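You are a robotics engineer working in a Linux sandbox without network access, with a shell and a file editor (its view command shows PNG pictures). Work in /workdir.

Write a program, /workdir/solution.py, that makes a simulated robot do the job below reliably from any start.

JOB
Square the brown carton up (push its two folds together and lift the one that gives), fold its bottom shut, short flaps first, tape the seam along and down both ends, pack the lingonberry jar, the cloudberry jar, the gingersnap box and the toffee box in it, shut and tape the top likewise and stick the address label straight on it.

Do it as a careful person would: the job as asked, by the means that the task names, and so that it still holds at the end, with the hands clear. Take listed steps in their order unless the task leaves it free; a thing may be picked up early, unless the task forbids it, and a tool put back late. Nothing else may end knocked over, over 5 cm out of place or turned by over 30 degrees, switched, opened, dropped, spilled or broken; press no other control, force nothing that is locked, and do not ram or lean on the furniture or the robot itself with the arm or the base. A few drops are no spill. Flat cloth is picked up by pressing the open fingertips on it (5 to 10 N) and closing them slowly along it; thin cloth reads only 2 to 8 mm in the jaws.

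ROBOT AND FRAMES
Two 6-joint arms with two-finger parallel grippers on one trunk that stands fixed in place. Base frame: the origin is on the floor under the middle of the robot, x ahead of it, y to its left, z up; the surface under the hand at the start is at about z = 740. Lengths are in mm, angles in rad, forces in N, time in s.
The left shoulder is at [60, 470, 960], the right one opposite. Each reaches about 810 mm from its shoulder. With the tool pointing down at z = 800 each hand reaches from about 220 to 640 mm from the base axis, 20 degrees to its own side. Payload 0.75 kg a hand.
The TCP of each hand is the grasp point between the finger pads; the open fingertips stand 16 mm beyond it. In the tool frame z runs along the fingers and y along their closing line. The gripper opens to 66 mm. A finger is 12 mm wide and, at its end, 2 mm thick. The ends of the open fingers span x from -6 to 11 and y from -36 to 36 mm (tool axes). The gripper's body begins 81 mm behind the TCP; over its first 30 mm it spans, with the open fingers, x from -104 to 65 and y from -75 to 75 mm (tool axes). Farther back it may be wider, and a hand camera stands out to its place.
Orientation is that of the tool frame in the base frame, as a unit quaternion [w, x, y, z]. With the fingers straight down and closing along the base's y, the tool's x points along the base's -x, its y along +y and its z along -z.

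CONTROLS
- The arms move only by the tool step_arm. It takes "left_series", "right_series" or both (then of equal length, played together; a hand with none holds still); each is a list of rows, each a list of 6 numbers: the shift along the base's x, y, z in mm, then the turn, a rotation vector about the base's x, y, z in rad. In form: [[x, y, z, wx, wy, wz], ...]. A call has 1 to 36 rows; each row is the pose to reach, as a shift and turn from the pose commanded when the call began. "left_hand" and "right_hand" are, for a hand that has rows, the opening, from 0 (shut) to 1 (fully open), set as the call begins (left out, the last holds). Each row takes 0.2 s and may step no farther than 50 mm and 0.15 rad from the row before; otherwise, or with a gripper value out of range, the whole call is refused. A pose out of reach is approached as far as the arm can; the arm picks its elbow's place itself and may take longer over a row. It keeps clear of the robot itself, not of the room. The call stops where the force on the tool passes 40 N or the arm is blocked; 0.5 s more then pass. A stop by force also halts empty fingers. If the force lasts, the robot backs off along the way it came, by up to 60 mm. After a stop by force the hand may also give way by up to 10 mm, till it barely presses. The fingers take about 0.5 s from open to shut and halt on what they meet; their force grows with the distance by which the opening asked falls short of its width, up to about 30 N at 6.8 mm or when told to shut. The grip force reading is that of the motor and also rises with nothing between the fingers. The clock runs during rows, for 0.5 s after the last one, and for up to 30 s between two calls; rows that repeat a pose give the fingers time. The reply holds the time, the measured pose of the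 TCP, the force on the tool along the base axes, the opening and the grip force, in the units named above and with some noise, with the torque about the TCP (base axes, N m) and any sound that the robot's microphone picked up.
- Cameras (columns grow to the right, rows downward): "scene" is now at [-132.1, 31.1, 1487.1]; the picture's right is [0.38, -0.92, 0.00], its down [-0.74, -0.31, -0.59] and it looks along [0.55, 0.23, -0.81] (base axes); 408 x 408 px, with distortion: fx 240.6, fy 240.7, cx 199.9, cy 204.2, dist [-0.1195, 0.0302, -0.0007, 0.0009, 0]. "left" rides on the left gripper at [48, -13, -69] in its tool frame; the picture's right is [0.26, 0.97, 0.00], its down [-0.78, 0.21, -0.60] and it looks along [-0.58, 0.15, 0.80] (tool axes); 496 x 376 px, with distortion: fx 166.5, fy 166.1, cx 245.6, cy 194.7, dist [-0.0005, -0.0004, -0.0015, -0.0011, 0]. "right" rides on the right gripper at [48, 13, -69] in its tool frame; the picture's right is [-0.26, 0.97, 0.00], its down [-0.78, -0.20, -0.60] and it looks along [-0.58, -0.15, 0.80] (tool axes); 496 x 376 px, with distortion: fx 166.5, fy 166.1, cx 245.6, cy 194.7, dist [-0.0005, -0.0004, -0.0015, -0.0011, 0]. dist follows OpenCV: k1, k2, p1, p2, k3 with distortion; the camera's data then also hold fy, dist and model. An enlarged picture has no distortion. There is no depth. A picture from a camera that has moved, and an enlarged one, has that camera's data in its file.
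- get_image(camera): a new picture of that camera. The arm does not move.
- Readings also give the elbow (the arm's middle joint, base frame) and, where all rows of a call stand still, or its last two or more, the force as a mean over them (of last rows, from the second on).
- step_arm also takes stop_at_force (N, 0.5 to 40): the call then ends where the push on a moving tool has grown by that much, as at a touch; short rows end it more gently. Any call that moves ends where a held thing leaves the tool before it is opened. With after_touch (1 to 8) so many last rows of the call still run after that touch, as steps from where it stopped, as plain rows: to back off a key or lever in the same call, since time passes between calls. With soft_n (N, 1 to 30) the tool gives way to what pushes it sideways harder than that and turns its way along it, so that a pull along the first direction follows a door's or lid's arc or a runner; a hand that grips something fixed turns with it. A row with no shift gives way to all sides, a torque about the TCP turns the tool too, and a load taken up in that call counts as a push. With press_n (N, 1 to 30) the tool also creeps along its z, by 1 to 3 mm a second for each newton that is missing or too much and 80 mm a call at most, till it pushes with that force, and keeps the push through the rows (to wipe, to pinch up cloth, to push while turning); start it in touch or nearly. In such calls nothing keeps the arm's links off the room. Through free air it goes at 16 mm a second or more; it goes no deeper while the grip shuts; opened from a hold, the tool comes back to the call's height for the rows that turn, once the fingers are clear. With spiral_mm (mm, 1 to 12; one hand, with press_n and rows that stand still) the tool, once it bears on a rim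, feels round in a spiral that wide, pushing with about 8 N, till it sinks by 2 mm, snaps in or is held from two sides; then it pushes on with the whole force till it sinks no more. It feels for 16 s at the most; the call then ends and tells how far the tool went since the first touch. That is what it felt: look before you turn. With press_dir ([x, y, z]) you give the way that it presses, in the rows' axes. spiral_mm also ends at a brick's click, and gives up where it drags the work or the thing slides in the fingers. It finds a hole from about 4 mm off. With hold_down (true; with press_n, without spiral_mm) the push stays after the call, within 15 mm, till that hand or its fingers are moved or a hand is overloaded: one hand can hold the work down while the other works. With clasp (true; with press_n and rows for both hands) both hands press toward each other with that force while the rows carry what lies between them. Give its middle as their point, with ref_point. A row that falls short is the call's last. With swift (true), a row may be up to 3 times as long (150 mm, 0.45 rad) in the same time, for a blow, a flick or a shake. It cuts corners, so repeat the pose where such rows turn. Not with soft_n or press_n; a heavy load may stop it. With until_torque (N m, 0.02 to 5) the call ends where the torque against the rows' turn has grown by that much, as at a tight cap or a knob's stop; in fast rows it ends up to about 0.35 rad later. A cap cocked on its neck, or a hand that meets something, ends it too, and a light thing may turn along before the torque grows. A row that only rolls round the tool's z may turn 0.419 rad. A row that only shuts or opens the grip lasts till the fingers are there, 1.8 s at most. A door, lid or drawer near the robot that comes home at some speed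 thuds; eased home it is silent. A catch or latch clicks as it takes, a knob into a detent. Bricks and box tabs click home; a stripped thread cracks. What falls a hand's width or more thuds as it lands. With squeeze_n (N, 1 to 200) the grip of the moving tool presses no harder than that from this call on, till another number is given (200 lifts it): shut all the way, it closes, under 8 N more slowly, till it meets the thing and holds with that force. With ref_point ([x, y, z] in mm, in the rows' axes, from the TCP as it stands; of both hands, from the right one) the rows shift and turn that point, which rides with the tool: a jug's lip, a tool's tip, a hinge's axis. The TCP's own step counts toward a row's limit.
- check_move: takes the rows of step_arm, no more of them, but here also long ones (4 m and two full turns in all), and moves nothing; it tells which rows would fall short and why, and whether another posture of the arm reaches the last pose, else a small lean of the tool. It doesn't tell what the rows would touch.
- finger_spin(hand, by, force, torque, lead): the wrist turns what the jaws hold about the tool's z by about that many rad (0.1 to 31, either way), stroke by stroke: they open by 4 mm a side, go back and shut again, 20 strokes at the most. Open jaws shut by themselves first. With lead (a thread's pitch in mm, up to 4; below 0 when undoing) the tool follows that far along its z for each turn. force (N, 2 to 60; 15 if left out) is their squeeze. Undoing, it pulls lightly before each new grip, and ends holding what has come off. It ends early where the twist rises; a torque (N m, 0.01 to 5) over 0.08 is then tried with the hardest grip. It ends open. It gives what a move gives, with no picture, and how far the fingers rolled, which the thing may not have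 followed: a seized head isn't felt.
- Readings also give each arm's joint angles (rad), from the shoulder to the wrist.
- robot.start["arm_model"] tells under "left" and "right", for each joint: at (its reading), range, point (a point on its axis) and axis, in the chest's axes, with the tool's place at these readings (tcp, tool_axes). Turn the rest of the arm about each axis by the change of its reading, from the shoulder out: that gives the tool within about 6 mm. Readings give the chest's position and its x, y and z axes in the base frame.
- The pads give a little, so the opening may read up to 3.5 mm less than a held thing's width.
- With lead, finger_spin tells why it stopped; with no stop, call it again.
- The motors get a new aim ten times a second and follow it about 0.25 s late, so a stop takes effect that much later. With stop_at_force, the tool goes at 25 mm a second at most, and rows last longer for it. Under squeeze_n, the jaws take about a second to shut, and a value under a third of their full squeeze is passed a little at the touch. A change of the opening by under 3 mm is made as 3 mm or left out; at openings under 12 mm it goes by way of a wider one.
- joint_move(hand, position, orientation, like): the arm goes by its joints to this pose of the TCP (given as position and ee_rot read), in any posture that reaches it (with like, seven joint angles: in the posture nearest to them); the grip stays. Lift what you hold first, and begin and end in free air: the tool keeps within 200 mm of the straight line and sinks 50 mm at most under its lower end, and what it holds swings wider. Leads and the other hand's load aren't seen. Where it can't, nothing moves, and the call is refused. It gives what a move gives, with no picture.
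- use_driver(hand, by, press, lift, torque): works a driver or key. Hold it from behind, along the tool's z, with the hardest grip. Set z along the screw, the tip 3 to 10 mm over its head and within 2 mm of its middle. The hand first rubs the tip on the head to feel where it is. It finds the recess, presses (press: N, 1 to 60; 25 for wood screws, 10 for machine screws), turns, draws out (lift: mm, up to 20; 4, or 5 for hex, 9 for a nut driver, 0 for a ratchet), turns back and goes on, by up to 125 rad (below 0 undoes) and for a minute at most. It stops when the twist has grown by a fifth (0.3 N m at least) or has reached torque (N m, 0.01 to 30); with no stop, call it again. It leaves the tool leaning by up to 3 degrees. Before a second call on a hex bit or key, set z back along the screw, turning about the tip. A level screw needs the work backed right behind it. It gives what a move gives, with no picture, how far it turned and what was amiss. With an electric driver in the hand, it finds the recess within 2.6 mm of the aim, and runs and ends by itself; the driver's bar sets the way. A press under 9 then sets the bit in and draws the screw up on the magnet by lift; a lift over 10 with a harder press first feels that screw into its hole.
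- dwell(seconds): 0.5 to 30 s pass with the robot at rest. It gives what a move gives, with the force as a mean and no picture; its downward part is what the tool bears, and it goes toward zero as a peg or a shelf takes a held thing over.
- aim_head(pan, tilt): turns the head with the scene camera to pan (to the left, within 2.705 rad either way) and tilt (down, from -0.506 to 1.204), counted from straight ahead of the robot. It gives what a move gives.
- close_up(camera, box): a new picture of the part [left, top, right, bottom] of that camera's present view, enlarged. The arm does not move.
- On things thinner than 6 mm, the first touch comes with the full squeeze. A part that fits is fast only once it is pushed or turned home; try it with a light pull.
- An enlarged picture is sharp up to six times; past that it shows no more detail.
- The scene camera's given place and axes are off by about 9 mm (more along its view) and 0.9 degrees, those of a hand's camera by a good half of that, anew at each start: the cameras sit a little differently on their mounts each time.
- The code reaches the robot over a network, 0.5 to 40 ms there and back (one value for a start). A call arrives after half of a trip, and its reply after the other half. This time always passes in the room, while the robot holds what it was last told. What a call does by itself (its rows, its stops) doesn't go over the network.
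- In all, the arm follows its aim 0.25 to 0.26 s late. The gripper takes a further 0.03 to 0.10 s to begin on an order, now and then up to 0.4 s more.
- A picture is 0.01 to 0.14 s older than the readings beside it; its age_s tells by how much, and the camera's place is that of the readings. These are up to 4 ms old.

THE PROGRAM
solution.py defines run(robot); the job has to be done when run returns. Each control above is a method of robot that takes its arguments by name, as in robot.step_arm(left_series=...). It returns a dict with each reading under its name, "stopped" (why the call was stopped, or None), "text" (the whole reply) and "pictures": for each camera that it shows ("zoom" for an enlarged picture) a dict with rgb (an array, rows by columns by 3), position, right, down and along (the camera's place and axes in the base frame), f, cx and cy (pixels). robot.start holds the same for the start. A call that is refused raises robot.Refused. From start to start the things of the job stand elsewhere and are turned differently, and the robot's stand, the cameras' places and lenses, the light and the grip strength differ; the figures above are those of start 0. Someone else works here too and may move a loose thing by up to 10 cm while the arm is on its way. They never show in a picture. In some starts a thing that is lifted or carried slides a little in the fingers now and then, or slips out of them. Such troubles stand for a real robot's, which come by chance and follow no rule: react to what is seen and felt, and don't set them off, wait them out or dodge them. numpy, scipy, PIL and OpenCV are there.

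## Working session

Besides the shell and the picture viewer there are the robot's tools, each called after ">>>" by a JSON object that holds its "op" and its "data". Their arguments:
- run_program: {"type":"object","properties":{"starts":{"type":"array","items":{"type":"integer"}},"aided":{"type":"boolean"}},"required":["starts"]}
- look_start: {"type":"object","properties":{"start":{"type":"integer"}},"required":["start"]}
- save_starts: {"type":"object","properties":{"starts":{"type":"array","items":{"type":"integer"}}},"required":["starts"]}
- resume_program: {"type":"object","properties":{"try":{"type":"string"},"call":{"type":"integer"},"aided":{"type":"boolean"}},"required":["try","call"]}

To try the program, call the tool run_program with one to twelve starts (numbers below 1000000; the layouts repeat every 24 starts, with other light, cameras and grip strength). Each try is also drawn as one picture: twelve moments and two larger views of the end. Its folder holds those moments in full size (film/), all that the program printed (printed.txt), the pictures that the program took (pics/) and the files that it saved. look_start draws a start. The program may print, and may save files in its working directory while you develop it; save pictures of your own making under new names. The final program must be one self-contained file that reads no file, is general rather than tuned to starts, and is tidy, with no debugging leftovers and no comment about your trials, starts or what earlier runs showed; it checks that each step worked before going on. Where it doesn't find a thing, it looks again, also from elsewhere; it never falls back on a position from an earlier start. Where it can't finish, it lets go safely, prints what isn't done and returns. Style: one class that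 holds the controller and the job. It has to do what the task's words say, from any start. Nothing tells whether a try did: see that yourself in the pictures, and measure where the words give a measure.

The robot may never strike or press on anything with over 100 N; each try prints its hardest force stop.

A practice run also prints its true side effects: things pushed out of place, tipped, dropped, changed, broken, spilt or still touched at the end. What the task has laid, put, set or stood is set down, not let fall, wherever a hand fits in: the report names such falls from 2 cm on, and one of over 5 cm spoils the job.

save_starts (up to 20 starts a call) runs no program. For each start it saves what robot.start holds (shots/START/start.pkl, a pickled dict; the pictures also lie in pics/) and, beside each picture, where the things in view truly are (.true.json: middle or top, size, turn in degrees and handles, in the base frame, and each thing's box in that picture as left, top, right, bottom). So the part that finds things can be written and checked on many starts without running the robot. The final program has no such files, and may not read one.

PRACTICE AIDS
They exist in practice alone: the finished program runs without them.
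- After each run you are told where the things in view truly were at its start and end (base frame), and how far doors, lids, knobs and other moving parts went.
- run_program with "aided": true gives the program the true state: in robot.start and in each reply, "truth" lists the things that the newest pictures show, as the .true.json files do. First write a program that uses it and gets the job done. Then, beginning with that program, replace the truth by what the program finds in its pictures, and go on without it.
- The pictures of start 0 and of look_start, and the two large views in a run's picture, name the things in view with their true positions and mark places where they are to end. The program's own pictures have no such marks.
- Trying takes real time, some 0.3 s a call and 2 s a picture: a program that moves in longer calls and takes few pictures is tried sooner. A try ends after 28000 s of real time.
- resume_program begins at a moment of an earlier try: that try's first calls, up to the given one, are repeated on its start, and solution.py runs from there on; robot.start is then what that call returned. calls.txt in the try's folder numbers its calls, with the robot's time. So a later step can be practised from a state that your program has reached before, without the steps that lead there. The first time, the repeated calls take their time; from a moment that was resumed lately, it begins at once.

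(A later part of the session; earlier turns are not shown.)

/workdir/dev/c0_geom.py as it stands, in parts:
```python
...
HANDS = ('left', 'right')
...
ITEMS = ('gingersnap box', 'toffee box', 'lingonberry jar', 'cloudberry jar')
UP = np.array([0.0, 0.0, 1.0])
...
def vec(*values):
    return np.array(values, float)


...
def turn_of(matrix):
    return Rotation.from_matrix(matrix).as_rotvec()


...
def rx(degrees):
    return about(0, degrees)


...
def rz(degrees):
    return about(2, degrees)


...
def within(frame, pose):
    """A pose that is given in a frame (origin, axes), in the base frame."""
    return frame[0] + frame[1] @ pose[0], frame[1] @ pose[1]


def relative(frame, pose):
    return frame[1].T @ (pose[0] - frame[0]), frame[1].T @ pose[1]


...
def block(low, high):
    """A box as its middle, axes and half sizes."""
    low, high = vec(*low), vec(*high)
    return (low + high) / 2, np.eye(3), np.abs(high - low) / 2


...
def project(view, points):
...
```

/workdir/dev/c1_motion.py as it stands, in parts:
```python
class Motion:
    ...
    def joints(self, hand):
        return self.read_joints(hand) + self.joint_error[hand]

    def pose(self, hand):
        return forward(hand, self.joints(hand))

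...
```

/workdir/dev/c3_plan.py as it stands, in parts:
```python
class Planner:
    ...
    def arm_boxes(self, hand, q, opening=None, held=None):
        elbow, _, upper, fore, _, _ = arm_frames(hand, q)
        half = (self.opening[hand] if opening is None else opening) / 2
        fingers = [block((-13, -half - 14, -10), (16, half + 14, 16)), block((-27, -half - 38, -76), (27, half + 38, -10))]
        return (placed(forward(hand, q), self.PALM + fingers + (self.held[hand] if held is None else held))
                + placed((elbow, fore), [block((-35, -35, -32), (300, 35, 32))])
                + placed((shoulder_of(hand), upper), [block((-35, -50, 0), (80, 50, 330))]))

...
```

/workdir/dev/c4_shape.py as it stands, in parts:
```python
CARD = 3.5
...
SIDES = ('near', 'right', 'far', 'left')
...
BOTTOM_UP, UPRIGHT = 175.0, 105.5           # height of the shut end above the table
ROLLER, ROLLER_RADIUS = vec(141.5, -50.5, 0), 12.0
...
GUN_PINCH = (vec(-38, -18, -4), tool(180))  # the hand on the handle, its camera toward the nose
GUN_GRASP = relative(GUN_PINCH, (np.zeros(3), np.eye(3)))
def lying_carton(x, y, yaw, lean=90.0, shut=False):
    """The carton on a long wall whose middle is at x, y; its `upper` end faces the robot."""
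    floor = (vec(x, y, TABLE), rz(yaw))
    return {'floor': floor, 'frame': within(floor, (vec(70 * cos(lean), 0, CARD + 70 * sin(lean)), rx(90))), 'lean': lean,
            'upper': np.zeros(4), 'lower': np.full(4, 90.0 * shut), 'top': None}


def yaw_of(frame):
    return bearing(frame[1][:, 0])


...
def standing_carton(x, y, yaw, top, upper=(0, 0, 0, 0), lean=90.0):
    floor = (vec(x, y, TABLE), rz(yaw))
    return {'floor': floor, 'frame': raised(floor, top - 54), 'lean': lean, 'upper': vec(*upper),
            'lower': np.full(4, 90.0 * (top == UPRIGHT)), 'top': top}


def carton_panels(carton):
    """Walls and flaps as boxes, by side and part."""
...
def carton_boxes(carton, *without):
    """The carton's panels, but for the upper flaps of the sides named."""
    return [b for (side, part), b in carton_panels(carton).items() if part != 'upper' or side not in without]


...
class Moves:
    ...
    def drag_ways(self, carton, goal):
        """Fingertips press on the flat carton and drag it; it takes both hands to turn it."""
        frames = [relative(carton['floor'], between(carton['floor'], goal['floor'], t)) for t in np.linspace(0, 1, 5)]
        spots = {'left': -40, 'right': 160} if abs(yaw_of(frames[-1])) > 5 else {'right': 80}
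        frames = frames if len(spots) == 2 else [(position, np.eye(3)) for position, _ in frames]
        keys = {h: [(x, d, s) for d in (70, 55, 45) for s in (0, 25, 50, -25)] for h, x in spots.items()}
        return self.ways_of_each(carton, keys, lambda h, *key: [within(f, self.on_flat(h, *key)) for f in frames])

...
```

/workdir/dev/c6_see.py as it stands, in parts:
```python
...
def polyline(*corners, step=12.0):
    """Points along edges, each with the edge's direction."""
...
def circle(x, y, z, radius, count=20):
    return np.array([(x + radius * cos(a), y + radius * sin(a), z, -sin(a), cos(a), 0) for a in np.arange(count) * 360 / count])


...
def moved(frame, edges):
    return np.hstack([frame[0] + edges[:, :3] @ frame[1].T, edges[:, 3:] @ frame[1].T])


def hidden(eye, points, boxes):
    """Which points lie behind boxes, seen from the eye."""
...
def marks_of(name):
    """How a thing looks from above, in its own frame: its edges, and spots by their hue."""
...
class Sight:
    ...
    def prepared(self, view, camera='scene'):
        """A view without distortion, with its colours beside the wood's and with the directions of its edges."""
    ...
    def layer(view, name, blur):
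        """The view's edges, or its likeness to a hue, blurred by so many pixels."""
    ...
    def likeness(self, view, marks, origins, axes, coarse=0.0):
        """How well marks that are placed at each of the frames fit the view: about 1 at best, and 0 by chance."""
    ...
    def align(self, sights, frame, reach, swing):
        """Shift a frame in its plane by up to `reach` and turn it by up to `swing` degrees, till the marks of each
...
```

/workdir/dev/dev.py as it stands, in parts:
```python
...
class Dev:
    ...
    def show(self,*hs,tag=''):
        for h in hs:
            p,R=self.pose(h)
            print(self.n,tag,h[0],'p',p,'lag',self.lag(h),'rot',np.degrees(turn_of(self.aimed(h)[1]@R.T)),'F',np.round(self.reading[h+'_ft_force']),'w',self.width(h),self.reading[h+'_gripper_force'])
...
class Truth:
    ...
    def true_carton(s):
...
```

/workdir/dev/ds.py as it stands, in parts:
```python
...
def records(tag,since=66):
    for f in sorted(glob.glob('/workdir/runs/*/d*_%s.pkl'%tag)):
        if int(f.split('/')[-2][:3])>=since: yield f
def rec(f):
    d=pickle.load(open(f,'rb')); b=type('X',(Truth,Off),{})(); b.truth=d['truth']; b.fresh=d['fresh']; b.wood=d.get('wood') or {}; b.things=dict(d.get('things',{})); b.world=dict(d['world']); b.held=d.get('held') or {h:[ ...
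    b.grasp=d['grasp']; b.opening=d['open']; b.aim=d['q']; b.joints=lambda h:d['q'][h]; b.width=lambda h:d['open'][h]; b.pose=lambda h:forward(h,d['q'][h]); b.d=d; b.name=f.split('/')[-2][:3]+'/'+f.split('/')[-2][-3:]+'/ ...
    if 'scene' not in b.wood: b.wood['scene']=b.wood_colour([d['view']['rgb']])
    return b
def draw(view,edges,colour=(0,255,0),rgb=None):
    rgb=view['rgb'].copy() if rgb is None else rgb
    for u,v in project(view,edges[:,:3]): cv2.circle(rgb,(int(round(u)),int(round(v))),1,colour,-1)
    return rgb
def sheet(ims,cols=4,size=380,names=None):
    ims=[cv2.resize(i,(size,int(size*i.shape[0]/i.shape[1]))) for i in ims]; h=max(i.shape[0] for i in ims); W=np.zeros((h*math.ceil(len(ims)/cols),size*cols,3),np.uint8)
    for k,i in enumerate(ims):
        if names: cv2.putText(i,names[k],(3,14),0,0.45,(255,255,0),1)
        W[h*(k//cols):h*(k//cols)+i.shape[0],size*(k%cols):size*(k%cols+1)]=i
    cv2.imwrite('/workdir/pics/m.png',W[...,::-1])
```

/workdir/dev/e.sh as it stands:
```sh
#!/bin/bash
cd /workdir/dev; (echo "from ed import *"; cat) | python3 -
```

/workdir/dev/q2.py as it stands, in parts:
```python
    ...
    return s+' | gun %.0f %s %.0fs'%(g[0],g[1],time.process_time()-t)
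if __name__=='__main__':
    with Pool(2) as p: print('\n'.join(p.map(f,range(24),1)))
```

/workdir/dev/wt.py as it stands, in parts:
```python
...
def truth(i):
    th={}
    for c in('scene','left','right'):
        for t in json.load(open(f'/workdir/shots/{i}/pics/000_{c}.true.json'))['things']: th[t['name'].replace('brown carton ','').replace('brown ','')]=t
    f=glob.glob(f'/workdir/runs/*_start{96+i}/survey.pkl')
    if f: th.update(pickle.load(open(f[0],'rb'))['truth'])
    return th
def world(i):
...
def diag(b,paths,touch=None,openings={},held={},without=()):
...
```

View /workdir/pics/m.png

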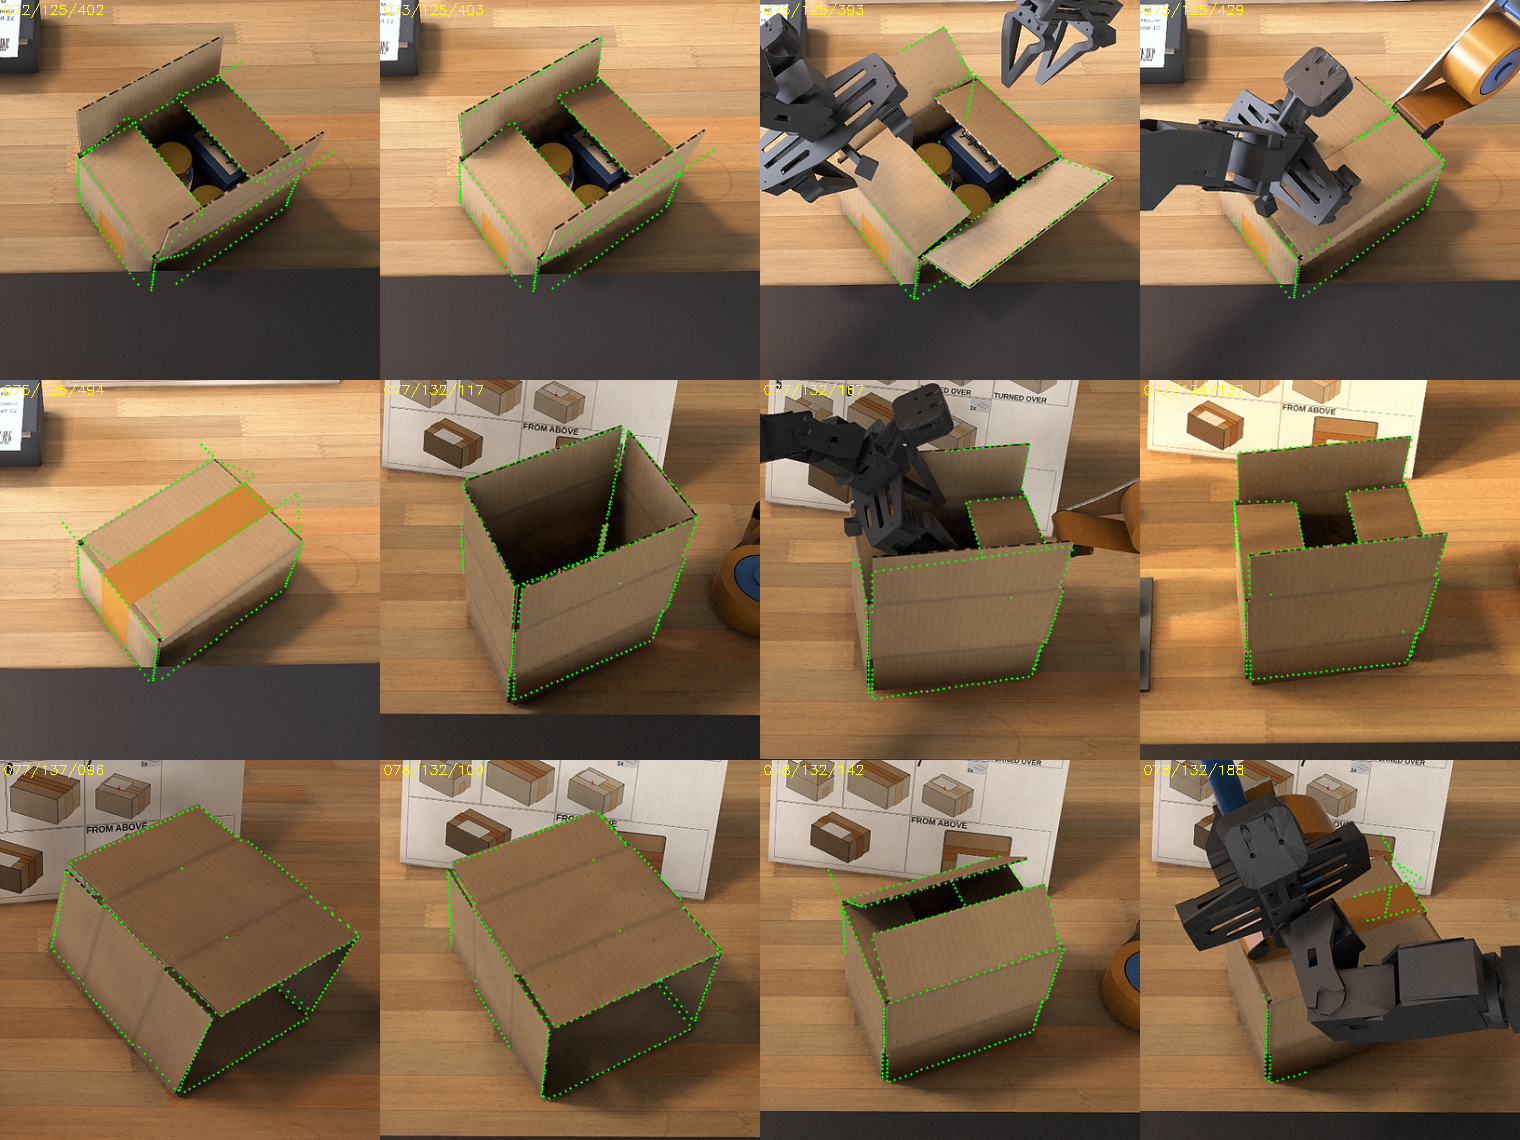

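```bash
cd /workdir/dev; cat > c7_fit.py <<'EOF'

def changed(carton, floor=None, **parts):
    """The carton at another place, with another lean or with other flap angles."""
    floor, new = floor or carton['floor'], {**carton, **parts}
    place = (*floor[0][:2], yaw_of(floor))
    remade = lying_carton(*place, new['lean']) if new['top'] is None else standing_carton(*place, new['top'], lean=new['lean'])
    return {**new, 'floor': remade['floor'], 'frame': remade['frame']}


def carton_edges(carton, like=None, only=None):
    """Points on the carton's edges, or on those of one upper flap. Which folds show is judged by the carton `like`."""
    like, edges = like or carton, []
    for (side, part), (middle, axes, (x, _, z)) in carton_panels(carton).items():
        k, way = SIDES.index(side), 1 if part == 'upper' else -1
        if only not in (None, (side, part)) or (part == 'lower' and like['lower'][k] > 80):
            continue
        if part == 'wall':
            own = [polyline((x + 2.5, -0.5, -z), (x + 2.5, -0.5, z), step=7.3)]
            own += [polyline((-x, -0.5, w * (z + 1.5)), (x, -0.5, w * (z + 1.5)), step=8.3)
                    for w, end in ((1, 'upper'), (-1, 'lower')) if abs(like[end][k]) > 20]
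        elif part == 'upper' and min(like['upper']) > 75:
            continue
        else:
            own = [polyline((-x, 0, way * z), (x, 0, way * z), step=7.3)] + [polyline((u, 0, -z), (u, 0, z), step=10.3) for u in (-x, x)]
        edges.append(moved((middle, axes), np.concatenate(own)))
    return np.concatenate(edges or [np.zeros((0, 6))])


def sheets(carton):
    """The carton's panels, thinned so that they don't hide their own edges."""
    return [(middle, axes, vec(half[0] - 1, 0.6, half[2] - 1.5)) for middle, axes, half in carton_boxes(carton)]


class Fit:
    def screens(self, *without):
        """What may hide something from the head: the robot and the things on the table."""
        arms = [(m, r, half + 6) for h in HANDS for m, r, half in self.arm_boxes(h, self.joints(h))]
        return (arms + [block((-300, -900, 0), (186, 900, 790))]
                + [b for name in (*ITEMS, 'gun', 'label') if name not in without for b in self.world.get(name, ())])

    def polish(self, sights, edges_at, spread, stiffness=0.5):
        """Vary some numbers from zero by about their spread, till the edges that they give fit each (view, which
        edges it shows) best: the score and the numbers."""
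        edges = [edges_at(values) for values in np.vstack([0 * spread, np.diag(spread)])]
        random, mean, scatter = np.random.default_rng(0), 0 * spread, np.eye(len(spread))
        parts = []
        for view, shown in sights:
            pixels = np.array([project(view, e[shown, :3]) for e in edges])
            du, dv = (project(view, edges[0][shown, :3] + edges[0][shown, 3:]) - pixels[0]).T
            parts.append((view, pixels[0], pixels[1:] - pixels[0], np.column_stack([du * du - dv * dv, 2 * du * dv]) / (du * du + dv * dv + 1e-9)[:, None]))
        for blur in (2.7, 2.0, 1.4, 1.4, 1.0, 1.0, 0.7):
            tries = random.multivariate_normal(mean, scatter, 500)
            fits = np.hstack([(cv2.remap(self.layer(view, 'edges', blur), (pixels + np.tensordot(tries, slopes, 1)).astype(np.float32), None,
                                         cv2.INTER_LINEAR) * ways).sum(axis=2).clip(-0.2, 1) for view, pixels, slopes, ways in parts])
            best = np.argsort(stiffness * (tries**2).sum(axis=1) - fits.sum(axis=1))[:50]
            mean, scatter = tries[best].mean(axis=0), 1.5 * np.cov(tries[best].T)
        return fits[best].mean(), mean * spread

    def flap_angle(self, view, carton, k, screens):
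        """The angle of an upper flap; the farther it is from the carton's, the plainer it has to show."""
        def fit(angle):
            bent = {**carton, 'upper': np.where(np.arange(4) == k, angle, carton['upper'])}
            edges = carton_edges(bent, {**carton, 'upper': np.zeros(4)}, (SIDES[k], 'upper'))
            edges = edges[~hidden(view['position'], edges[:, :3], screens + sheets(bent))]
            gain = len(edges) and len(edges) * (self.likeness(view, (edges, {}), np.zeros((1, 3)), np.eye(3)[None], 4)[0] - 0.3)
            return gain - min(abs(angle - carton['upper'][k]) / 10, 4)
        return max(np.arange(-84, 110, 3.0), key=fit)

    def fit_carton(self, view, carton, reach, swing, flaps, screens):
        """Bring a guess of the carton, and of the upper flaps named, to agree with a view: the score and the carton."""
        def shown(edges):
            return ~hidden(view['position'], edges[:, :3], screens + sheets(carton))

        def varied(values):
            return changed(carton, within(carton['floor'], (vec(*values[:2], 0), rz(values[2]))),
                           lean=carton['lean'] + values[3], upper=carton['upper'] + values[4:])

        edges = carton_edges(carton)
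        marks = moved(relative(carton['floor'], (np.zeros(3), np.eye(3))), edges[shown(edges)]), {}
        carton = changed(carton, self.align([(view, marks)], carton['floor'], reach, swing)[1])
        for size in (1.0, 0.6):
            score, values = self.polish([(view, shown(carton_edges(carton)))], lambda v: carton_edges(varied(v), carton),
                                        size * vec(6, 4, 2, 4, 4, 4, 4, 4))
            carton = varied(values)
            for k in flaps if size == 1 else ():
                carton['upper'][k] = self.flap_angle(view, carton, k, screens)
        return score, carton
EOF
cat > t1.py <<'EOF'
from ds import *
from multiprocessing import Pool
import time
def f(fn):
    b=rec(fn); c=b.true_carton(); p=b.d['prior']
    if c['lean']<12 or b.truth['carton']['tilt']%90 not in (0,1,2,88,89): return None
    rng=np.random.default_rng(len(fn)+int(fn[-14:-11])); v=b.prepared(b.d['view'])
    up=np.array([min((-58,0,48,90) if k%2==0 else (0,85),key=lambda a:abs(a-x)) for k,x in enumerate(c['upper'])],float)
    flaps=() if min(up)>75 else (0,2) if up[0]>30 else (0,2,1,3)
    g=changed({**c,'upper':up,'lean':88. if c['lean']>74 else c['lean']+5},within(c['floor'],(vec(*rng.uniform(-25,25,2),0),rz(rng.uniform(-8,8)))))
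    t=time.process_time(); s,e=b.fit_carton(v,g,45,14,flaps,b.screens()); r=relative(c['floor'],e['floor']); E=carton_edges(e); E=E[~hidden(v['position'],E[:,:3],b.screens()+sheets(e))]
    return b.name,c['top'],s,*r[0][:2],yaw_of(r),e['lean']-c['lean'],e['upper']-c['upper'],c['upper'],time.process_time()-t,len(E),draw(v,E)
if __name__=='__main__':
    F=list(records('carton',77))[::int(sys.argv[1])]
    with Pool(2) as p: R=[r for r in p.map(f,F) if r]
    for top in (None,BOTTOM_UP,UPRIGHT):
        A=np.array([r[2:7] for r in R if r[1]==top]); print(top,len(A),'median',np.median(A,0).round(2).tolist(),'mad',np.median(np.abs(A-np.median(A,0)),0).round(2).tolist(),'least',A[:,0].min().round(2))
    bad=[r for r in R if max(abs(r[3]),abs(r[4]))>6.5 or abs(r[5])>2.5 or abs(r[6])>4 or np.abs(r[7]).max()>13]
    for r in bad[:24]: print(r[0],r[1],'%.2f'%r[2],r[10],np.array(r[3:7]),r[7].round(),r[8].round())
    print(len(bad),'of',len(R),'cpu',np.mean([r[9] for r in R])); sheet([r[-1] for r in bad[:8]],names=[r[0] for r in bad])
EOF
time OMP_NUM_THREADS=1 python3 t1.py 1
```

```text
None 29 median [0.62, -0.52, 3.02, 0.5, -0.24] mad [0.01, 0.62, 0.8, 0.38, 0.32] least 0.42
175.0 91 median [0.57, 0.54, 2.06, -0.26, 0.25] mad [0.02, 1.1, 1.41, 0.43, 0.5] least 0.37
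105.5 12 median [0.57, 2.8, 1.84, 0.13, -0.12] mad [0.02, 0.97, 0.61, 0.23, 0.17] least 0.52
077/132/167 175.0 0.65 179 [-0.3 -6.5 -0.2 -1. ] [  2.   0.  -4. -98.] [ 3. 89. -2. 92.]
077/134/101 None 0.63 264 [-0.3  3.3  0.2 -5.8] [-2. -3.  2.  1.] [0. 0. 0. 0.]
077/137/096 None 0.57 264 [-1.1  3.   0.1 -8.8] [-1. -3.  1.  1.] [0. 0. 0. 0.]
078/132/100 None 0.58 251 [-1.9 -1.3  0.1 -5.2] [-5. -0.  4.  1.] [0. 0. 0. 0.]
078/132/188 175.0 0.58 47 [  1.3 -12.3  -5.    0.7] [-1. -7. -0. -8.] [90. 92. 90. 93.]
078/133/123 175.0 0.60 149 [-0.8  1.9  0.5  1.4] [  -1.  -55.    3. -124.] [-2. 96. -2. 95.]
078/133/246 105.5 0.62 273 [ 0.   1.5  0.5 -0.1] [ 1.  0. 38.  0.] [ 1. -0.  1.  1.]
078/133/336 105.5 0.58 263 [ 3.4  2.  -0.   0. ] [-2.  2. 79. -1.] [-64.  -0. -56.   1.]
078/133/431 105.5 0.62 86 [ 8.2  1.3  0.4 -6.6] [ 1. -5. -0. -5.] [89. 90. 90. 90.]
078/134/097 None 0.65 263 [ 0.7  3.8  1.1 -4.6] [-1. -4.  2.  1.] [0. 0. 0. 0.]
078/135/139 None 0.62 264 [-0.5  2.8  0.5 -8.4] [-1. -1.  2.  3.] [0. 0. 0. 0.]
078/137/102 None 0.58 266 [-1.9  2.8  0.6 -9.5] [-1. -2.  1.  2.] [0. 0. 0. 0.]
078/137/146 175.0 0.56 225 [-1.2 -0.4  0.9 -1. ] [  4.  -2.  -2. -98.] [14. 90. 46. 92.]
081/127/145 None 0.42 241 [ 1.   5.3  0.6 -0.4] [ 46.   7. 100.   0.] [0. 0. 0. 0.]
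081/132/101 None 0.62 245 [-1.1 -2.8 -0.8 -0. ] [64. -0.  5. -0.] [0. 0. 0. 0.]
081/134/145 175.0 0.62 261 [-0.2  2.   0.5 -0.2] [-1. -3. 36.  1.] [53. 92. 40. 92.]
081/135/171 175.0 0.62 53 [ 5.5 -4.3 -3.8 -0.6] [-0. -7. -0. -7.] [90. 92. 90. 93.]
081/136/149 175.0 0.55 224 [ 1.8  6.6 -0.7  2.3] [-3.  1.  1. -1.] [-1. 93. -2. 91.]
082/127/117 None 0.50 236 [-1.  -0.3  0.1 -0.8] [ -0.  -4.  -1. -52.] [0. 0. 0. 0.]
082/127/129 175.0 0.42 299 [ 1.9  3.2 -0.5  1.6] [ 2.  2. -1. 30.] [  1.   0.   0. -51.]
082/127/138 175.0 0.37 239 [ 3.6  7.4 -1.5  5.3] [ 1. -3. -2.  7.] [  1.  97.  -1. -41.]
082/132/103 None 0.63 237 [-0.1 -3.2 -0.2 -9.3] [-2.  1.  3. -0.] [0. 0. 0. 0.]
082/134/193 175.0 0.63 50 [ 7.7  1.7  0.6 -6.5] [-1. -6. -0. -8.] [90. 92. 90. 92.]
082/135/143 None 0.65 262 [-0.7  3.1  0.8 -6.9] [ 0. -0.  1.  1.] [0. 0. 0. 0.]
25 of 132 cpu 0.6838145374166666
real	0m49.693s
user	1m31.750s
sys	0m1.707s
```

```bash
cd /workdir/dev; python3 - <<'EOF'
from ds import *
ims=[]
for fn in ['078_start133/d246','078_start133/d336','081_start134/d145']:
    b=rec(glob.glob('/workdir/runs/'+fn+'_carton.pkl')[0]); c=b.true_carton(); v=b.prepared(b.d['view'])
    s,e=b.fit_carton(v,c,5,2,(),b.screens())
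    out=[]
    for a in np.arange(-84,110,6.):
        bent={**e,'upper':np.where(np.arange(4)==2,a,e['upper'])}; E=carton_edges(bent,{**e,'upper':np.zeros(4)},('far','upper')); E=E[~hidden(v['position'],E[:,:3],b.screens()+sheets(bent))]
        out.append('%d:%.0f'%(a,len(E)*(b.likeness(v,(E,{}),np.zeros((1,3)),np.eye(3)[None],4)[0]-.3)))
    print(e['upper'],*out)
    m=np.linalg.norm(v['edges'],axis=2); ims+=[draw(v,carton_edges(e,only=('far','upper'))),cv2.cvtColor((m.clip(0,1)*255).astype(np.uint8),cv2.COLOR_GRAY2RGB)]
sheet(ims[::2]+ims[1::2],3,408)
EOF
```

```text
[2.1 0.4 1.5 1.5] -84:-9 -78:1 -72:-4 -66:-2 -60:-2 -54:-3 -48:-3 -42:-3 -36:-2 -30:-2 -24:-1 -18:-3 -12:1 -6:-7 0:5 6:-5 12:-1 18:-3 24:-4 30:-7 36:-7 42:-7 48:-8 54:-9 60:-10 66:-9 72:-6 78:-1 84:-4 90:1 96:0 102:-3 108:-6
[-67.1   2.1 -59.   -0.2] -84:-11 -78:-11 -72:-9 -66:-4 -60:3 -54:-1 -48:-8 -42:-10 -36:-11 -30:-12 -24:-11 -18:-12 -12:-12 -6:-13 0:-9 6:-8 12:-9 18:-9 24:6 30:-4 36:-5 42:-6 48:-8 54:-8 60:-9 66:-11 72:-10 78:-12 84:-10 90:-8 96:-10 102:-10 108:-8
[51.4 90.2 41.2 93. ] -84:-8 -78:-9 -72:-9 -66:-11 -60:-10 -54:-10 -48:-11 -42:-11 -36:-10 -30:-10 -24:-11 -18:-10 -12:-10 -6:-9 0:-9 6:-8 12:-7 18:-8 24:-9 30:-7 36:-6 42:7 48:-7 54:-9 60:-10 66:-11 72:-10 78:-2 84:0 90:-2 96:-1 102:-1 108:-1
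```

View /workdir/pics/m.png

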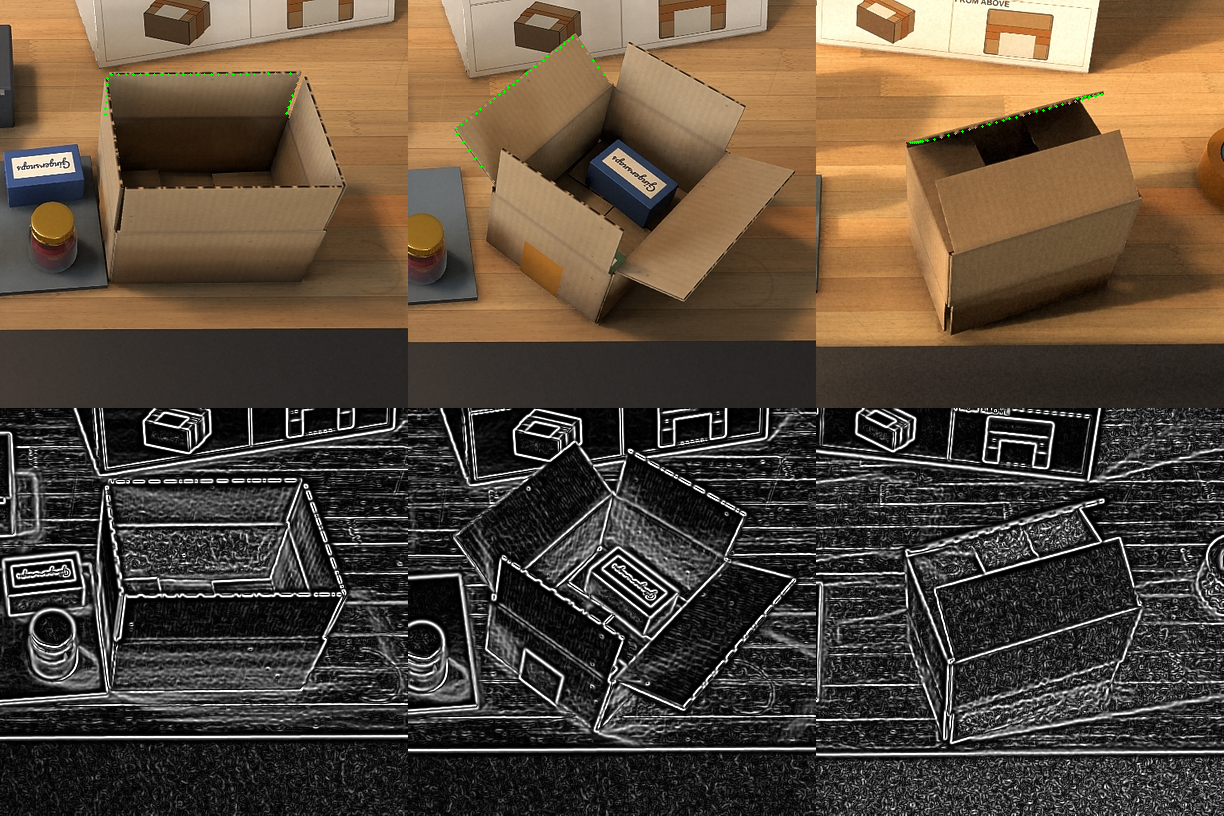

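```bash
cd /workdir/dev; ./e.sh <<'EOF'
f='c7_fit.py'
sub(f,"np.eye(3)[None], 4)[0] - 0.3)","np.eye(3)[None], 5)[0] - 0.25)")
sub(f,"/ 10, 4)\n        return max(np.arange(-84, 110, 3.0), key=fit)","/ 8, 7)\n        return max(np.arange(-84, 110, 2.0), key=fit)")
sub(f,"edges.append(moved((middle, axes), np.concatenate(own)))","edges.append(moved((middle + CARD / 2 * UP, axes), np.concatenate(own)))")
sub('t1.py',"    if c['lean']<12 or","    if not {'left wall','right wall'}&b.fresh and c['top'] is None: c['lean']=87.\n    if c['lean']<12 or")
EOF
time OMP_NUM_THREADS=1 python3 t1.py 1
```

```text
None 87 median [0.25, -0.33, -0.05, 0.32, 1.67] mad [0.06, 1.74, 3.4, 0.44, 2.26] least 0.13
175.0 91 median [0.61, 0.36, 1.57, -0.28, 0.36] mad [0.02, 0.95, 1.45, 0.34, 0.56] least 0.44
105.5 12 median [0.57, 1.83, 1.65, 0.2, -0.31] mad [0.02, 1.07, 0.68, 0.23, 0.19] least 0.54
077/132/046 None 0.31 187 [ -2.1 -40.1 -11.7   0.5] [64. 13. -4.  9.] [0. 0. 0. 0.]
077/132/061 None 0.24 213 [-0.3 -6.3 -0.7  8. ] [-0. 68.  1.  2.] [0. 0. 0. 0.]
077/133/046 None 0.18 226 [-34.9   3.7   4.6  -0.3] [ 4. 92. -0. -3.] [0. 0. 0. 0.]
077/133/060 None 0.27 199 [ 0.1 -3.5  0.1 14.2] [  4. 104.  11.   1.] [0. 0. 0. 0.]
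077/133/092 None 0.21 244 [ 2.8 -4.1  0.3  3.9] [  4.   0.   4. -35.] [0. 0. 0. 0.]
077/133/106 None 0.19 238 [ 0.4 -0.7  0.5  7.8] [ -1.  -0.   6. -79.] [0. 0. 0. 0.]
077/134/046 None 0.24 209 [ 1.1 -3.2 -0.2  6.7] [ 4. 70.  8. -2.] [0. 0. 0. 0.]
077/134/061 None 0.24 208 [ 1.6 -0.3  0.5 14.1] [-1. 65.  1.  3.] [0. 0. 0. 0.]
077/135/046 None 0.25 221 [ 3.9  4.2 -0.5  9.8] [ 6.  5. -2.  1.] [0. 0. 0. 0.]
077/136/046 None 0.24 230 [-62.3   4.5   1.1   3.4] [  3.   4. -80.  -4.] [0. 0. 0. 0.]
077/136/067 None 0.26 207 [-0.6 -8.9  1.   1.6] [10. 70.  8.  3.] [0. 0. 0. 0.]
077/136/109 None 0.26 225 [-0.  -5.6  0.7  1.8] [ 7. 70. 13.  1.] [0. 0. 0. 0.]
077/136/124 None 0.24 238 [-0.5 -2.8  0.1  8.6] [ 3. 67. 24. -0.] [0. 0. 0. 0.]
077/136/167 None 0.21 253 [-16.   -1.3   0.8  -0.3] [-1. -0. 32. -4.] [0. 0. 0. 0.]
077/137/046 None 0.13 224 [37.2  3.7  0.6  3.6] [ -0.  -0. -15.   3.] [0. 0. 0. 0.]
077/137/060 None 0.24 245 [  2.5  -0.8   0.5 -11.3] [ 1. 96.  5.  0.] [0. 0. 0. 0.]
078/132/046 None 0.19 193 [  4.4 -39.6 -11.5   2.7] [64. -2. -3.  7.] [0. 0. 0. 0.]
078/132/060 None 0.23 205 [-1.  -6.2 -1.   8.4] [ 0. 68.  0.  2.] [0. 0. 0. 0.]
078/132/188 175.0 0.64 42 [ 1.  -6.9 -4.1  1.2] [-1. -7. -0. -8.] [90. 92. 90. 93.]
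078/133/046 None 0.18 226 [-34.5   3.7   4.5  -0. ] [ 4. 92. -1. -3.] [0. 0. 0. 0.]
078/133/060 None 0.21 206 [ 0.1 -4.8 -0.2  7.1] [  5. 106.   8.  -2.] [0. 0. 0. 0.]
078/133/431 105.5 0.62 86 [ 6.9  1.   0.4 -6.8] [ 1. -4. -0. -5.] [89. 90. 90. 90.]
078/134/046 None 0.23 204 [ 1.1 -3.7 -0.2  8.8] [ 5. 68.  6.  4.] [0. 0. 0. 0.]
078/134/059 None 0.24 211 [ 3.1 -0.2 -0.3 14.3] [-0. 67.  0.  2.] [0. 0. 0. 0.]
71 of 190 cpu 1.0034531928526316
real	1m40.276s
user	3m13.013s
sys	0m1.997s
```

```bash
cd /workdir/dev; sed -i "s/ and c\['top'\] is None: c\['lean'\]=87./ and c['top'] is None and c['lean']>12: c['lean']=87./" t1.py; python3 - <<'EOF'
from ds import *
F=list(records('grasp',75)); ims=[]; names=[]
for fn in F[::3][:6]:
    b=rec(fn); d=b.d
    if 'hand' not in d: continue
    G=within(b.pose('right'),d['true']); E=moved(G,np.concatenate([marks_of('gun')[0],circle(*ROLLER[:2],25,12,10),circle(*ROLLER[:2],-25,12,10)]))
    ims+=[draw(d['view'],E),draw(d['hand'],E)]; names+=[b.name]*2
sheet(ims[::2][:4]+ims[1::2][:4],4,400,names[::2][:4]*2); print(len(F))
EOF
```

```text
Traceback (most recent call last):
  File "<stdin>", line 7, in <module>
  File "/workdir/dev/ds.py", line 15, in draw
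    for u,v in project(view,edges[:,:3]): cv2.circle(rgb,(int(round(u)),int(round(v))),1,colour,-1)
                                          ~~~~~~~~~~^^^^^^^^^^^^^^^^^^^^^^^^^^^^^^^^^^^^^^^^^^^^^^^
cv2.error: OpenCV(4.12.0) :-1: error: (-5:Bad argument) in function 'circle'
> Overload resolution failed:
>  - Can't parse 'center'. Sequence item with index 1 has a wrong type
>  - Can't parse 'center'. Sequence item with index 1 has a wrong type
```

View /workdir/pics/m.png

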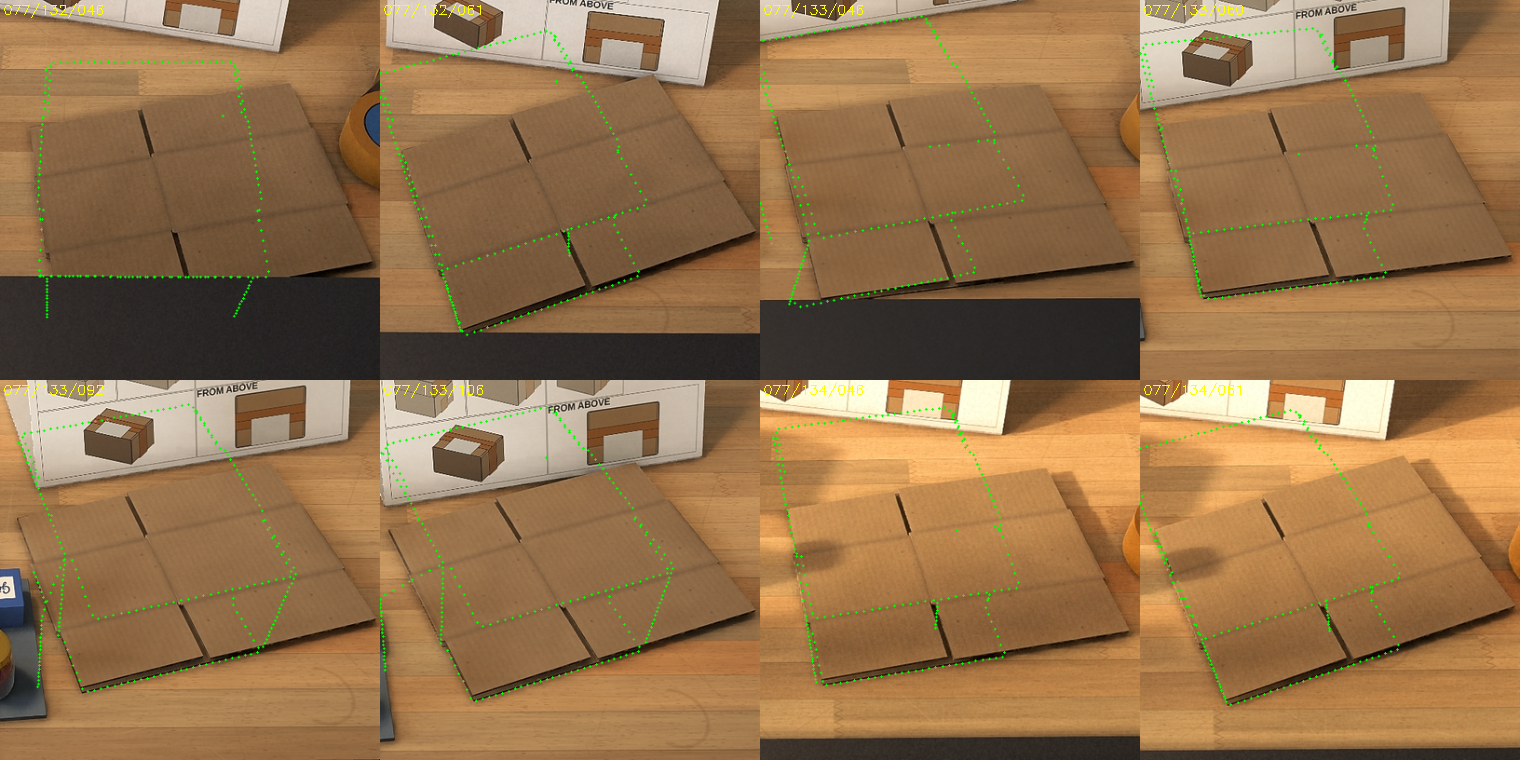

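```bash
cd /workdir/dev; sed -i "s/for u,v in project(view,edges\[:,:3\]):/for u,v in project(view,edges[:,:3]).clip(-99,999):/" ds.py; cat > t2.py <<'EOF'
from ds import *
F=list(records('grasp',75)); ims=[]; names=[]
for fn in F[::5]:
    b=rec(fn); d=b.d
    if 'hand' not in d: continue
    G=within(b.pose('right'),d['true']); E=moved(G,np.concatenate([marks_of('gun')[0],circle(*ROLLER[:2],25,12,10),circle(*ROLLER[:2],-25,12,10)]))
    ims+=[draw(d['view'],E),draw(d['hand'],E)]; names+=[b.name]*2
sheet(ims[::2][:4]+ims[1::2][:4],4,400,names[::2][:4]*2); print(len(F))
EOF
python3 t2.py
```

```text
23
```

View /workdir/pics/m.png

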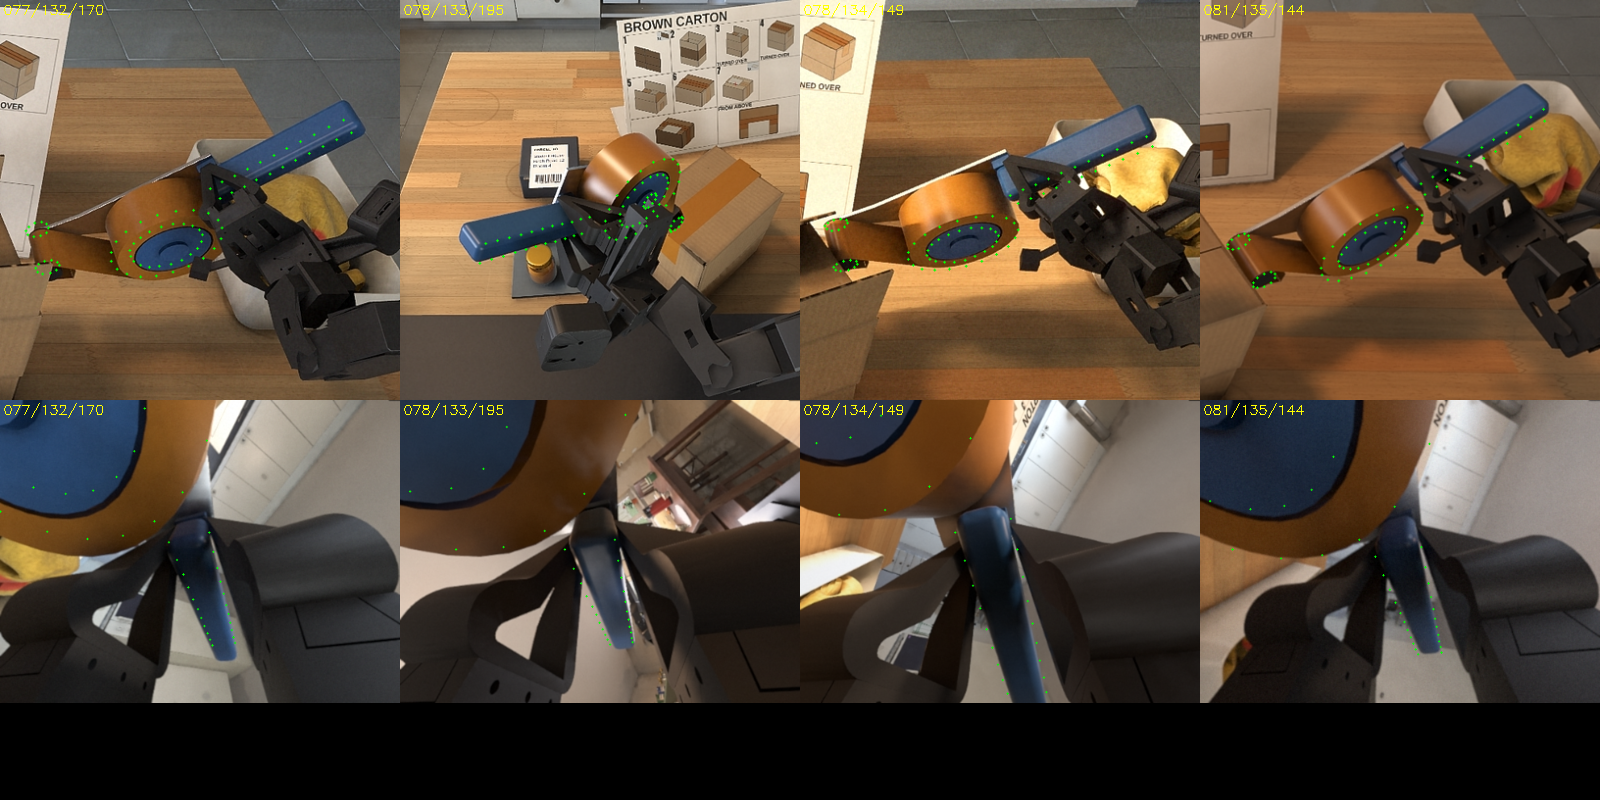

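```bash
cd /workdir/dev; cat > t2.py <<'EOF'
from ds import *
from multiprocessing import Pool
F=list(records('grasp',72))
def marks(hubr=38,hubz=26,rollz=24,R=54,end=-153,top=15):
    return np.concatenate([circle(40,8.5,rollz,R,60),circle(40,8.5,hubz,hubr,60),polyline((-45,-29,top-2),(end+4,-29,top-2),step=9),polyline((-45,-7,top-2),(end+4,-7,top-2),step=9),polyline((end,-26,top),(end,-10,top),step=2)])
def f(a):
    fn,kw=a
    b=rec(fn); d=b.d
    if 'hand' not in d or 'right' not in b.wood: return
    pose=b.pose('right'); hv=b.prepared(d['hand'],'right'); sv=b.prepared(d['view'])
    pinch=(GUN_PINCH[0],rx(90)); back=relative(pinch,(np.zeros(3),np.eye(3))); out=[]
    G0=within(pose,GUN_GRASP); E=marks(**kw); u=project(hv,moved(G0,E)[:,:3]); dep=(moved(G0,E)[:,:3]-hv['position'])@hv['along']
    Eh=E[(u[:,1]>5)&(u[:,0]>5)&(dep>10)]
    for sights in ([(hv,(moved(back,Eh),{}))],[(hv,(moved(back,Eh),{})),(sv,(moved(back,E),{}))]):
        s,fr=b.align(sights,within(G0,pinch),(16,10),28); g=relative(pose,within(fr,back))
        out+=[s,*(within(g,(ROLLER,np.eye(3)))[0]-within(d['true'],(ROLLER,np.eye(3)))[0])[[0,2]],np.degrees(turn_of(g[1]@d['true'][1].T))[1]]
    G=within(pose,g)
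    return b.name,np.array(out),np.degrees(turn_of(d['true'][1]@GUN_GRASP[1].T))[1],draw(hv,moved(G,Eh)),draw(sv,moved(G,E))
if __name__=='__main__':
  with Pool(2) as p:
    for kw in eval(sys.argv[1]):
        R=[r for r in p.map(f,[(x,kw) for x in F]) if r]; A=np.array([r[1] for r in R]); print(kw,len(R),np.median(A,0).round(2).tolist(),np.median(np.abs(A-np.median(A,0)),0).round(1).tolist())
    if len(sys.argv)>2:
        for r in R: print(r[0],r[1].round(2).tolist(),round(r[2]))
    sheet([r[3] for r in R[::4][:4]]+[r[4] for r in R[::4][:4]],4,400)
EOF
time OMP_NUM_THREADS=1 python3 t2.py "[{},dict(hubz=28),dict(hubr=39.5),dict(hubr=36.5),dict(rollz=22),dict(R=52),dict(R=56),dict(top=17)]"
```

```text
{} 23 [0.59, -0.56, -0.81, 0.68, 0.49, -0.83, 0.02, 0.43] [0.1, 0.9, 2.3, 0.6, 0.1, 1.0, 1.9, 0.3]
{'hubz': 28} 23 [0.57, -0.64, -0.73, 0.77, 0.44, -0.7, -0.31, 0.42] [0.1, 1.3, 3.7, 0.8, 0.1, 1.4, 3.5, 0.6]
{'hubr': 39.5} 23 [0.54, -0.13, -3.56, 0.96, 0.44, -0.55, -0.58, 0.57] [0.0, 1.2, 3.0, 0.5, 0.0, 1.6, 1.8, 0.5]
{'hubr': 36.5} 23 [0.6, -1.4, -0.82, 0.59, 0.52, -2.27, 0.33, 0.45] [0.1, 1.3, 3.2, 0.5, 0.0, 1.0, 1.5, 0.4]
{'rollz': 22} 23 [0.54, -0.55, -3.5, 0.73, 0.44, -0.33, -2.71, 1.11] [0.1, 1.1, 5.1, 0.9, 0.0, 1.3, 4.4, 0.5]
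{'R': 52} 23 [0.51, -1.44, -2.56, 1.15, 0.47, -1.55, -0.95, 0.71] [0.1, 1.2, 3.3, 0.7, 0.0, 0.9, 1.9, 0.4]
{'R': 56} 23 [0.56, 0.46, 0.79, 0.23, 0.47, -0.8, 1.91, 0.05] [0.1, 1.2, 2.7, 0.6, 0.0, 1.4, 2.0, 0.4]
{'top': 17} 23 [0.57, -0.25, -2.58, 1.38, 0.47, -0.56, -1.18, 1.0] [0.1, 1.0, 2.2, 0.6, 0.0, 1.0, 2.0, 0.3]
real	0m15.493s
user	0m25.602s
sys	0m3.369s
```

```bash
cd /workdir/dev; OMP_NUM_THREADS=1 python3 t2.py "[dict(R=55,hubr=37.5,hubz=26,rollz=24.5)]" 1
```

```text
{'R': 55, 'hubr': 37.5, 'hubz': 26, 'rollz': 24.5} 23 [0.59, -0.25, 0.5, 0.32, 0.5, -1.24, 1.73, 0.11] [0.1, 1.1, 2.8, 0.6, 0.1, 1.7, 1.5, 0.4]
077/132/170 [0.6, -1.19, -10.27, 0.09, 0.45, -2.38, -6.83, -0.98] -5
077/134/158 [0.53, 0.3, 3.15, 0.09, 0.48, 0.15, 3.94, -0.11] -11
077/137/164 [0.66, -0.61, 0.65, 0.56, 0.48, -2.41, 1.73, 0.47] -5
078/132/163 [0.61, 1.06, -6.31, -0.32, 0.53, 0.49, -4.43, -0.79] -1
078/133/150 [0.68, -1.78, 0.79, 0.3, 0.57, -3.5, 2.28, 0.11] -1
078/133/195 [0.54, -0.25, 3.69, -1.05, 0.39, 0.46, 1.15, -0.57] 2
078/133/203 [0.67, 1.57, -2.26, 0.32, 0.39, 1.52, -1.66, 0.17] -2
078/133/434 [0.69, -1.32, -0.02, 0.5, 0.54, -3.05, 1.81, 0.22] -1
078/133/482 [0.31, -3.63, 32.85, -10.75, 0.25, -7.9, 3.37, -3.49] 0
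078/133/490 [0.65, 0.87, -2.36, 0.45, 0.39, 0.85, -1.93, 0.35] -5
078/134/149 [0.49, -0.6, 3.76, -0.08, 0.54, -0.62, 3.85, -0.09] -21
078/135/188 [0.55, -0.19, -0.67, 1.02, 0.51, -1.94, 1.72, 0.58] -3
078/137/165 [0.62, -1.39, -0.92, 1.02, 0.57, -3.2, 1.02, 0.69] -2
079/133/150 [0.67, -1.81, 0.5, 0.41, 0.56, -3.49, 1.89, 0.25] -1
081/134/166 [0.22, 32.56, -28.02, 16.14, 0.16, 33.03, -28.8, 16.43] -46
081/135/144 [0.59, 0.19, 0.51, 0.59, 0.52, -1.47, 3.21, 0.07] -2
081/135/194 [0.26, -6.42, 67.72, -18.42, 0.24, 1.7, -25.51, 9.15] 0
081/135/202 [0.65, 1.39, 3.26, -0.6, 0.37, 1.57, 2.0, -0.31] -3
081/136/185 [0.59, 0.44, -0.78, 1.03, 0.52, -1.24, 0.92, 0.71] -2
082/134/164 [0.61, -0.57, 2.34, 0.28, 0.56, -2.29, 3.98, -0.01] -4
082/135/216 [0.53, 0.26, -1.44, 1.23, 0.5, -0.69, 0.19, 0.9] -6
082/135/273 [0.57, -1.86, 8.7, -1.24, 0.51, -0.4, 3.16, -0.21] -2
086/134/165 [0.47, 1.55, -6.76, 2.43, 0.47, -2.02, 6.74, -1.89] -5
```

```bash
cd /workdir/dev; ./e.sh <<'EOF'
sub('t1.py',"    if c['lean']<12 or b","    if b")
sub('t1.py',"flaps=() if min(up)>75","flaps=() if min(up)>75 or c['top'] is None")
sub('t1.py',"else c['lean']+5}","else c['lean']+5 if c['lean']>12 else 2.}")
sub('t1.py',"return b.name,c['top'],s","return b.name,c['top'] or (None if c['lean']>12 else 0),s")
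sub('t1.py',"for top in (None,","for top in (0,None,")
EOF
time OMP_NUM_THREADS=1 python3 t1.py 1
```

```text
0 58 median [0.6, 0.73, 3.27, 0.45, -0.69] mad [0.06, 0.77, 0.46, 0.31, 0.17] least 0.42
None 29 median [0.65, -1.11, 1.91, 0.49, 0.1] mad [0.01, 0.66, 0.76, 0.4, 0.24] least 0.39
175.0 91 median [0.61, 0.36, 1.57, -0.28, 0.36] mad [0.02, 0.95, 1.45, 0.34, 0.56] least 0.44
105.5 12 median [0.57, 1.83, 1.65, 0.2, -0.31] mad [0.02, 1.07, 0.68, 0.23, 0.19] least 0.54
078/132/188 175.0 0.64 42 [ 1.  -6.9 -4.1  1.2] [-1. -7. -0. -8.] [90. 92. 90. 93.]
078/133/431 105.5 0.62 86 [ 6.9  1.   0.4 -6.8] [ 1. -4. -0. -5.] [89. 90. 90. 90.]
081/135/171 175.0 0.67 40 [ 4.5 -4.8 -3.6 -0.5] [-1. -7. -0. -8.] [90. 92. 90. 93.]
081/136/182 175.0 0.63 174 [-1.6  0.3  0.5 -0.3] [-118.    1.    1.   -7.] [90. 93.  1. 92.]
082/127/129 175.0 0.50 251 [ 0.9  2.4 -0.4  1.5] [ 2.  3. -1. 30.] [  1.   0.   0. -51.]
082/127/138 175.0 0.44 170 [ 2.1  6.  -0.9  4.9] [ 1. -3. -1.  8.] [  1.  97.  -1. -41.]
082/132/103 None 0.65 254 [-0.4 -4.7 -0.1 -6.6] [-2.  1.  3. -0.] [0. 0. 0. 0.]
082/134/193 175.0 0.67 38 [ 6.3 -0.1 -0.1 -4.9] [-1. -7. -1. -7.] [90. 92. 90. 92.]
086/134/192 175.0 0.74 39 [ 4.6 -3.6 -2.9 -1. ] [-0. -7. -0. -8.] [90. 92. 90. 93.]
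9 of 190 cpu 0.5875269719157896
real	1m0.673s
user	1m53.051s
sys	0m2.892s
```

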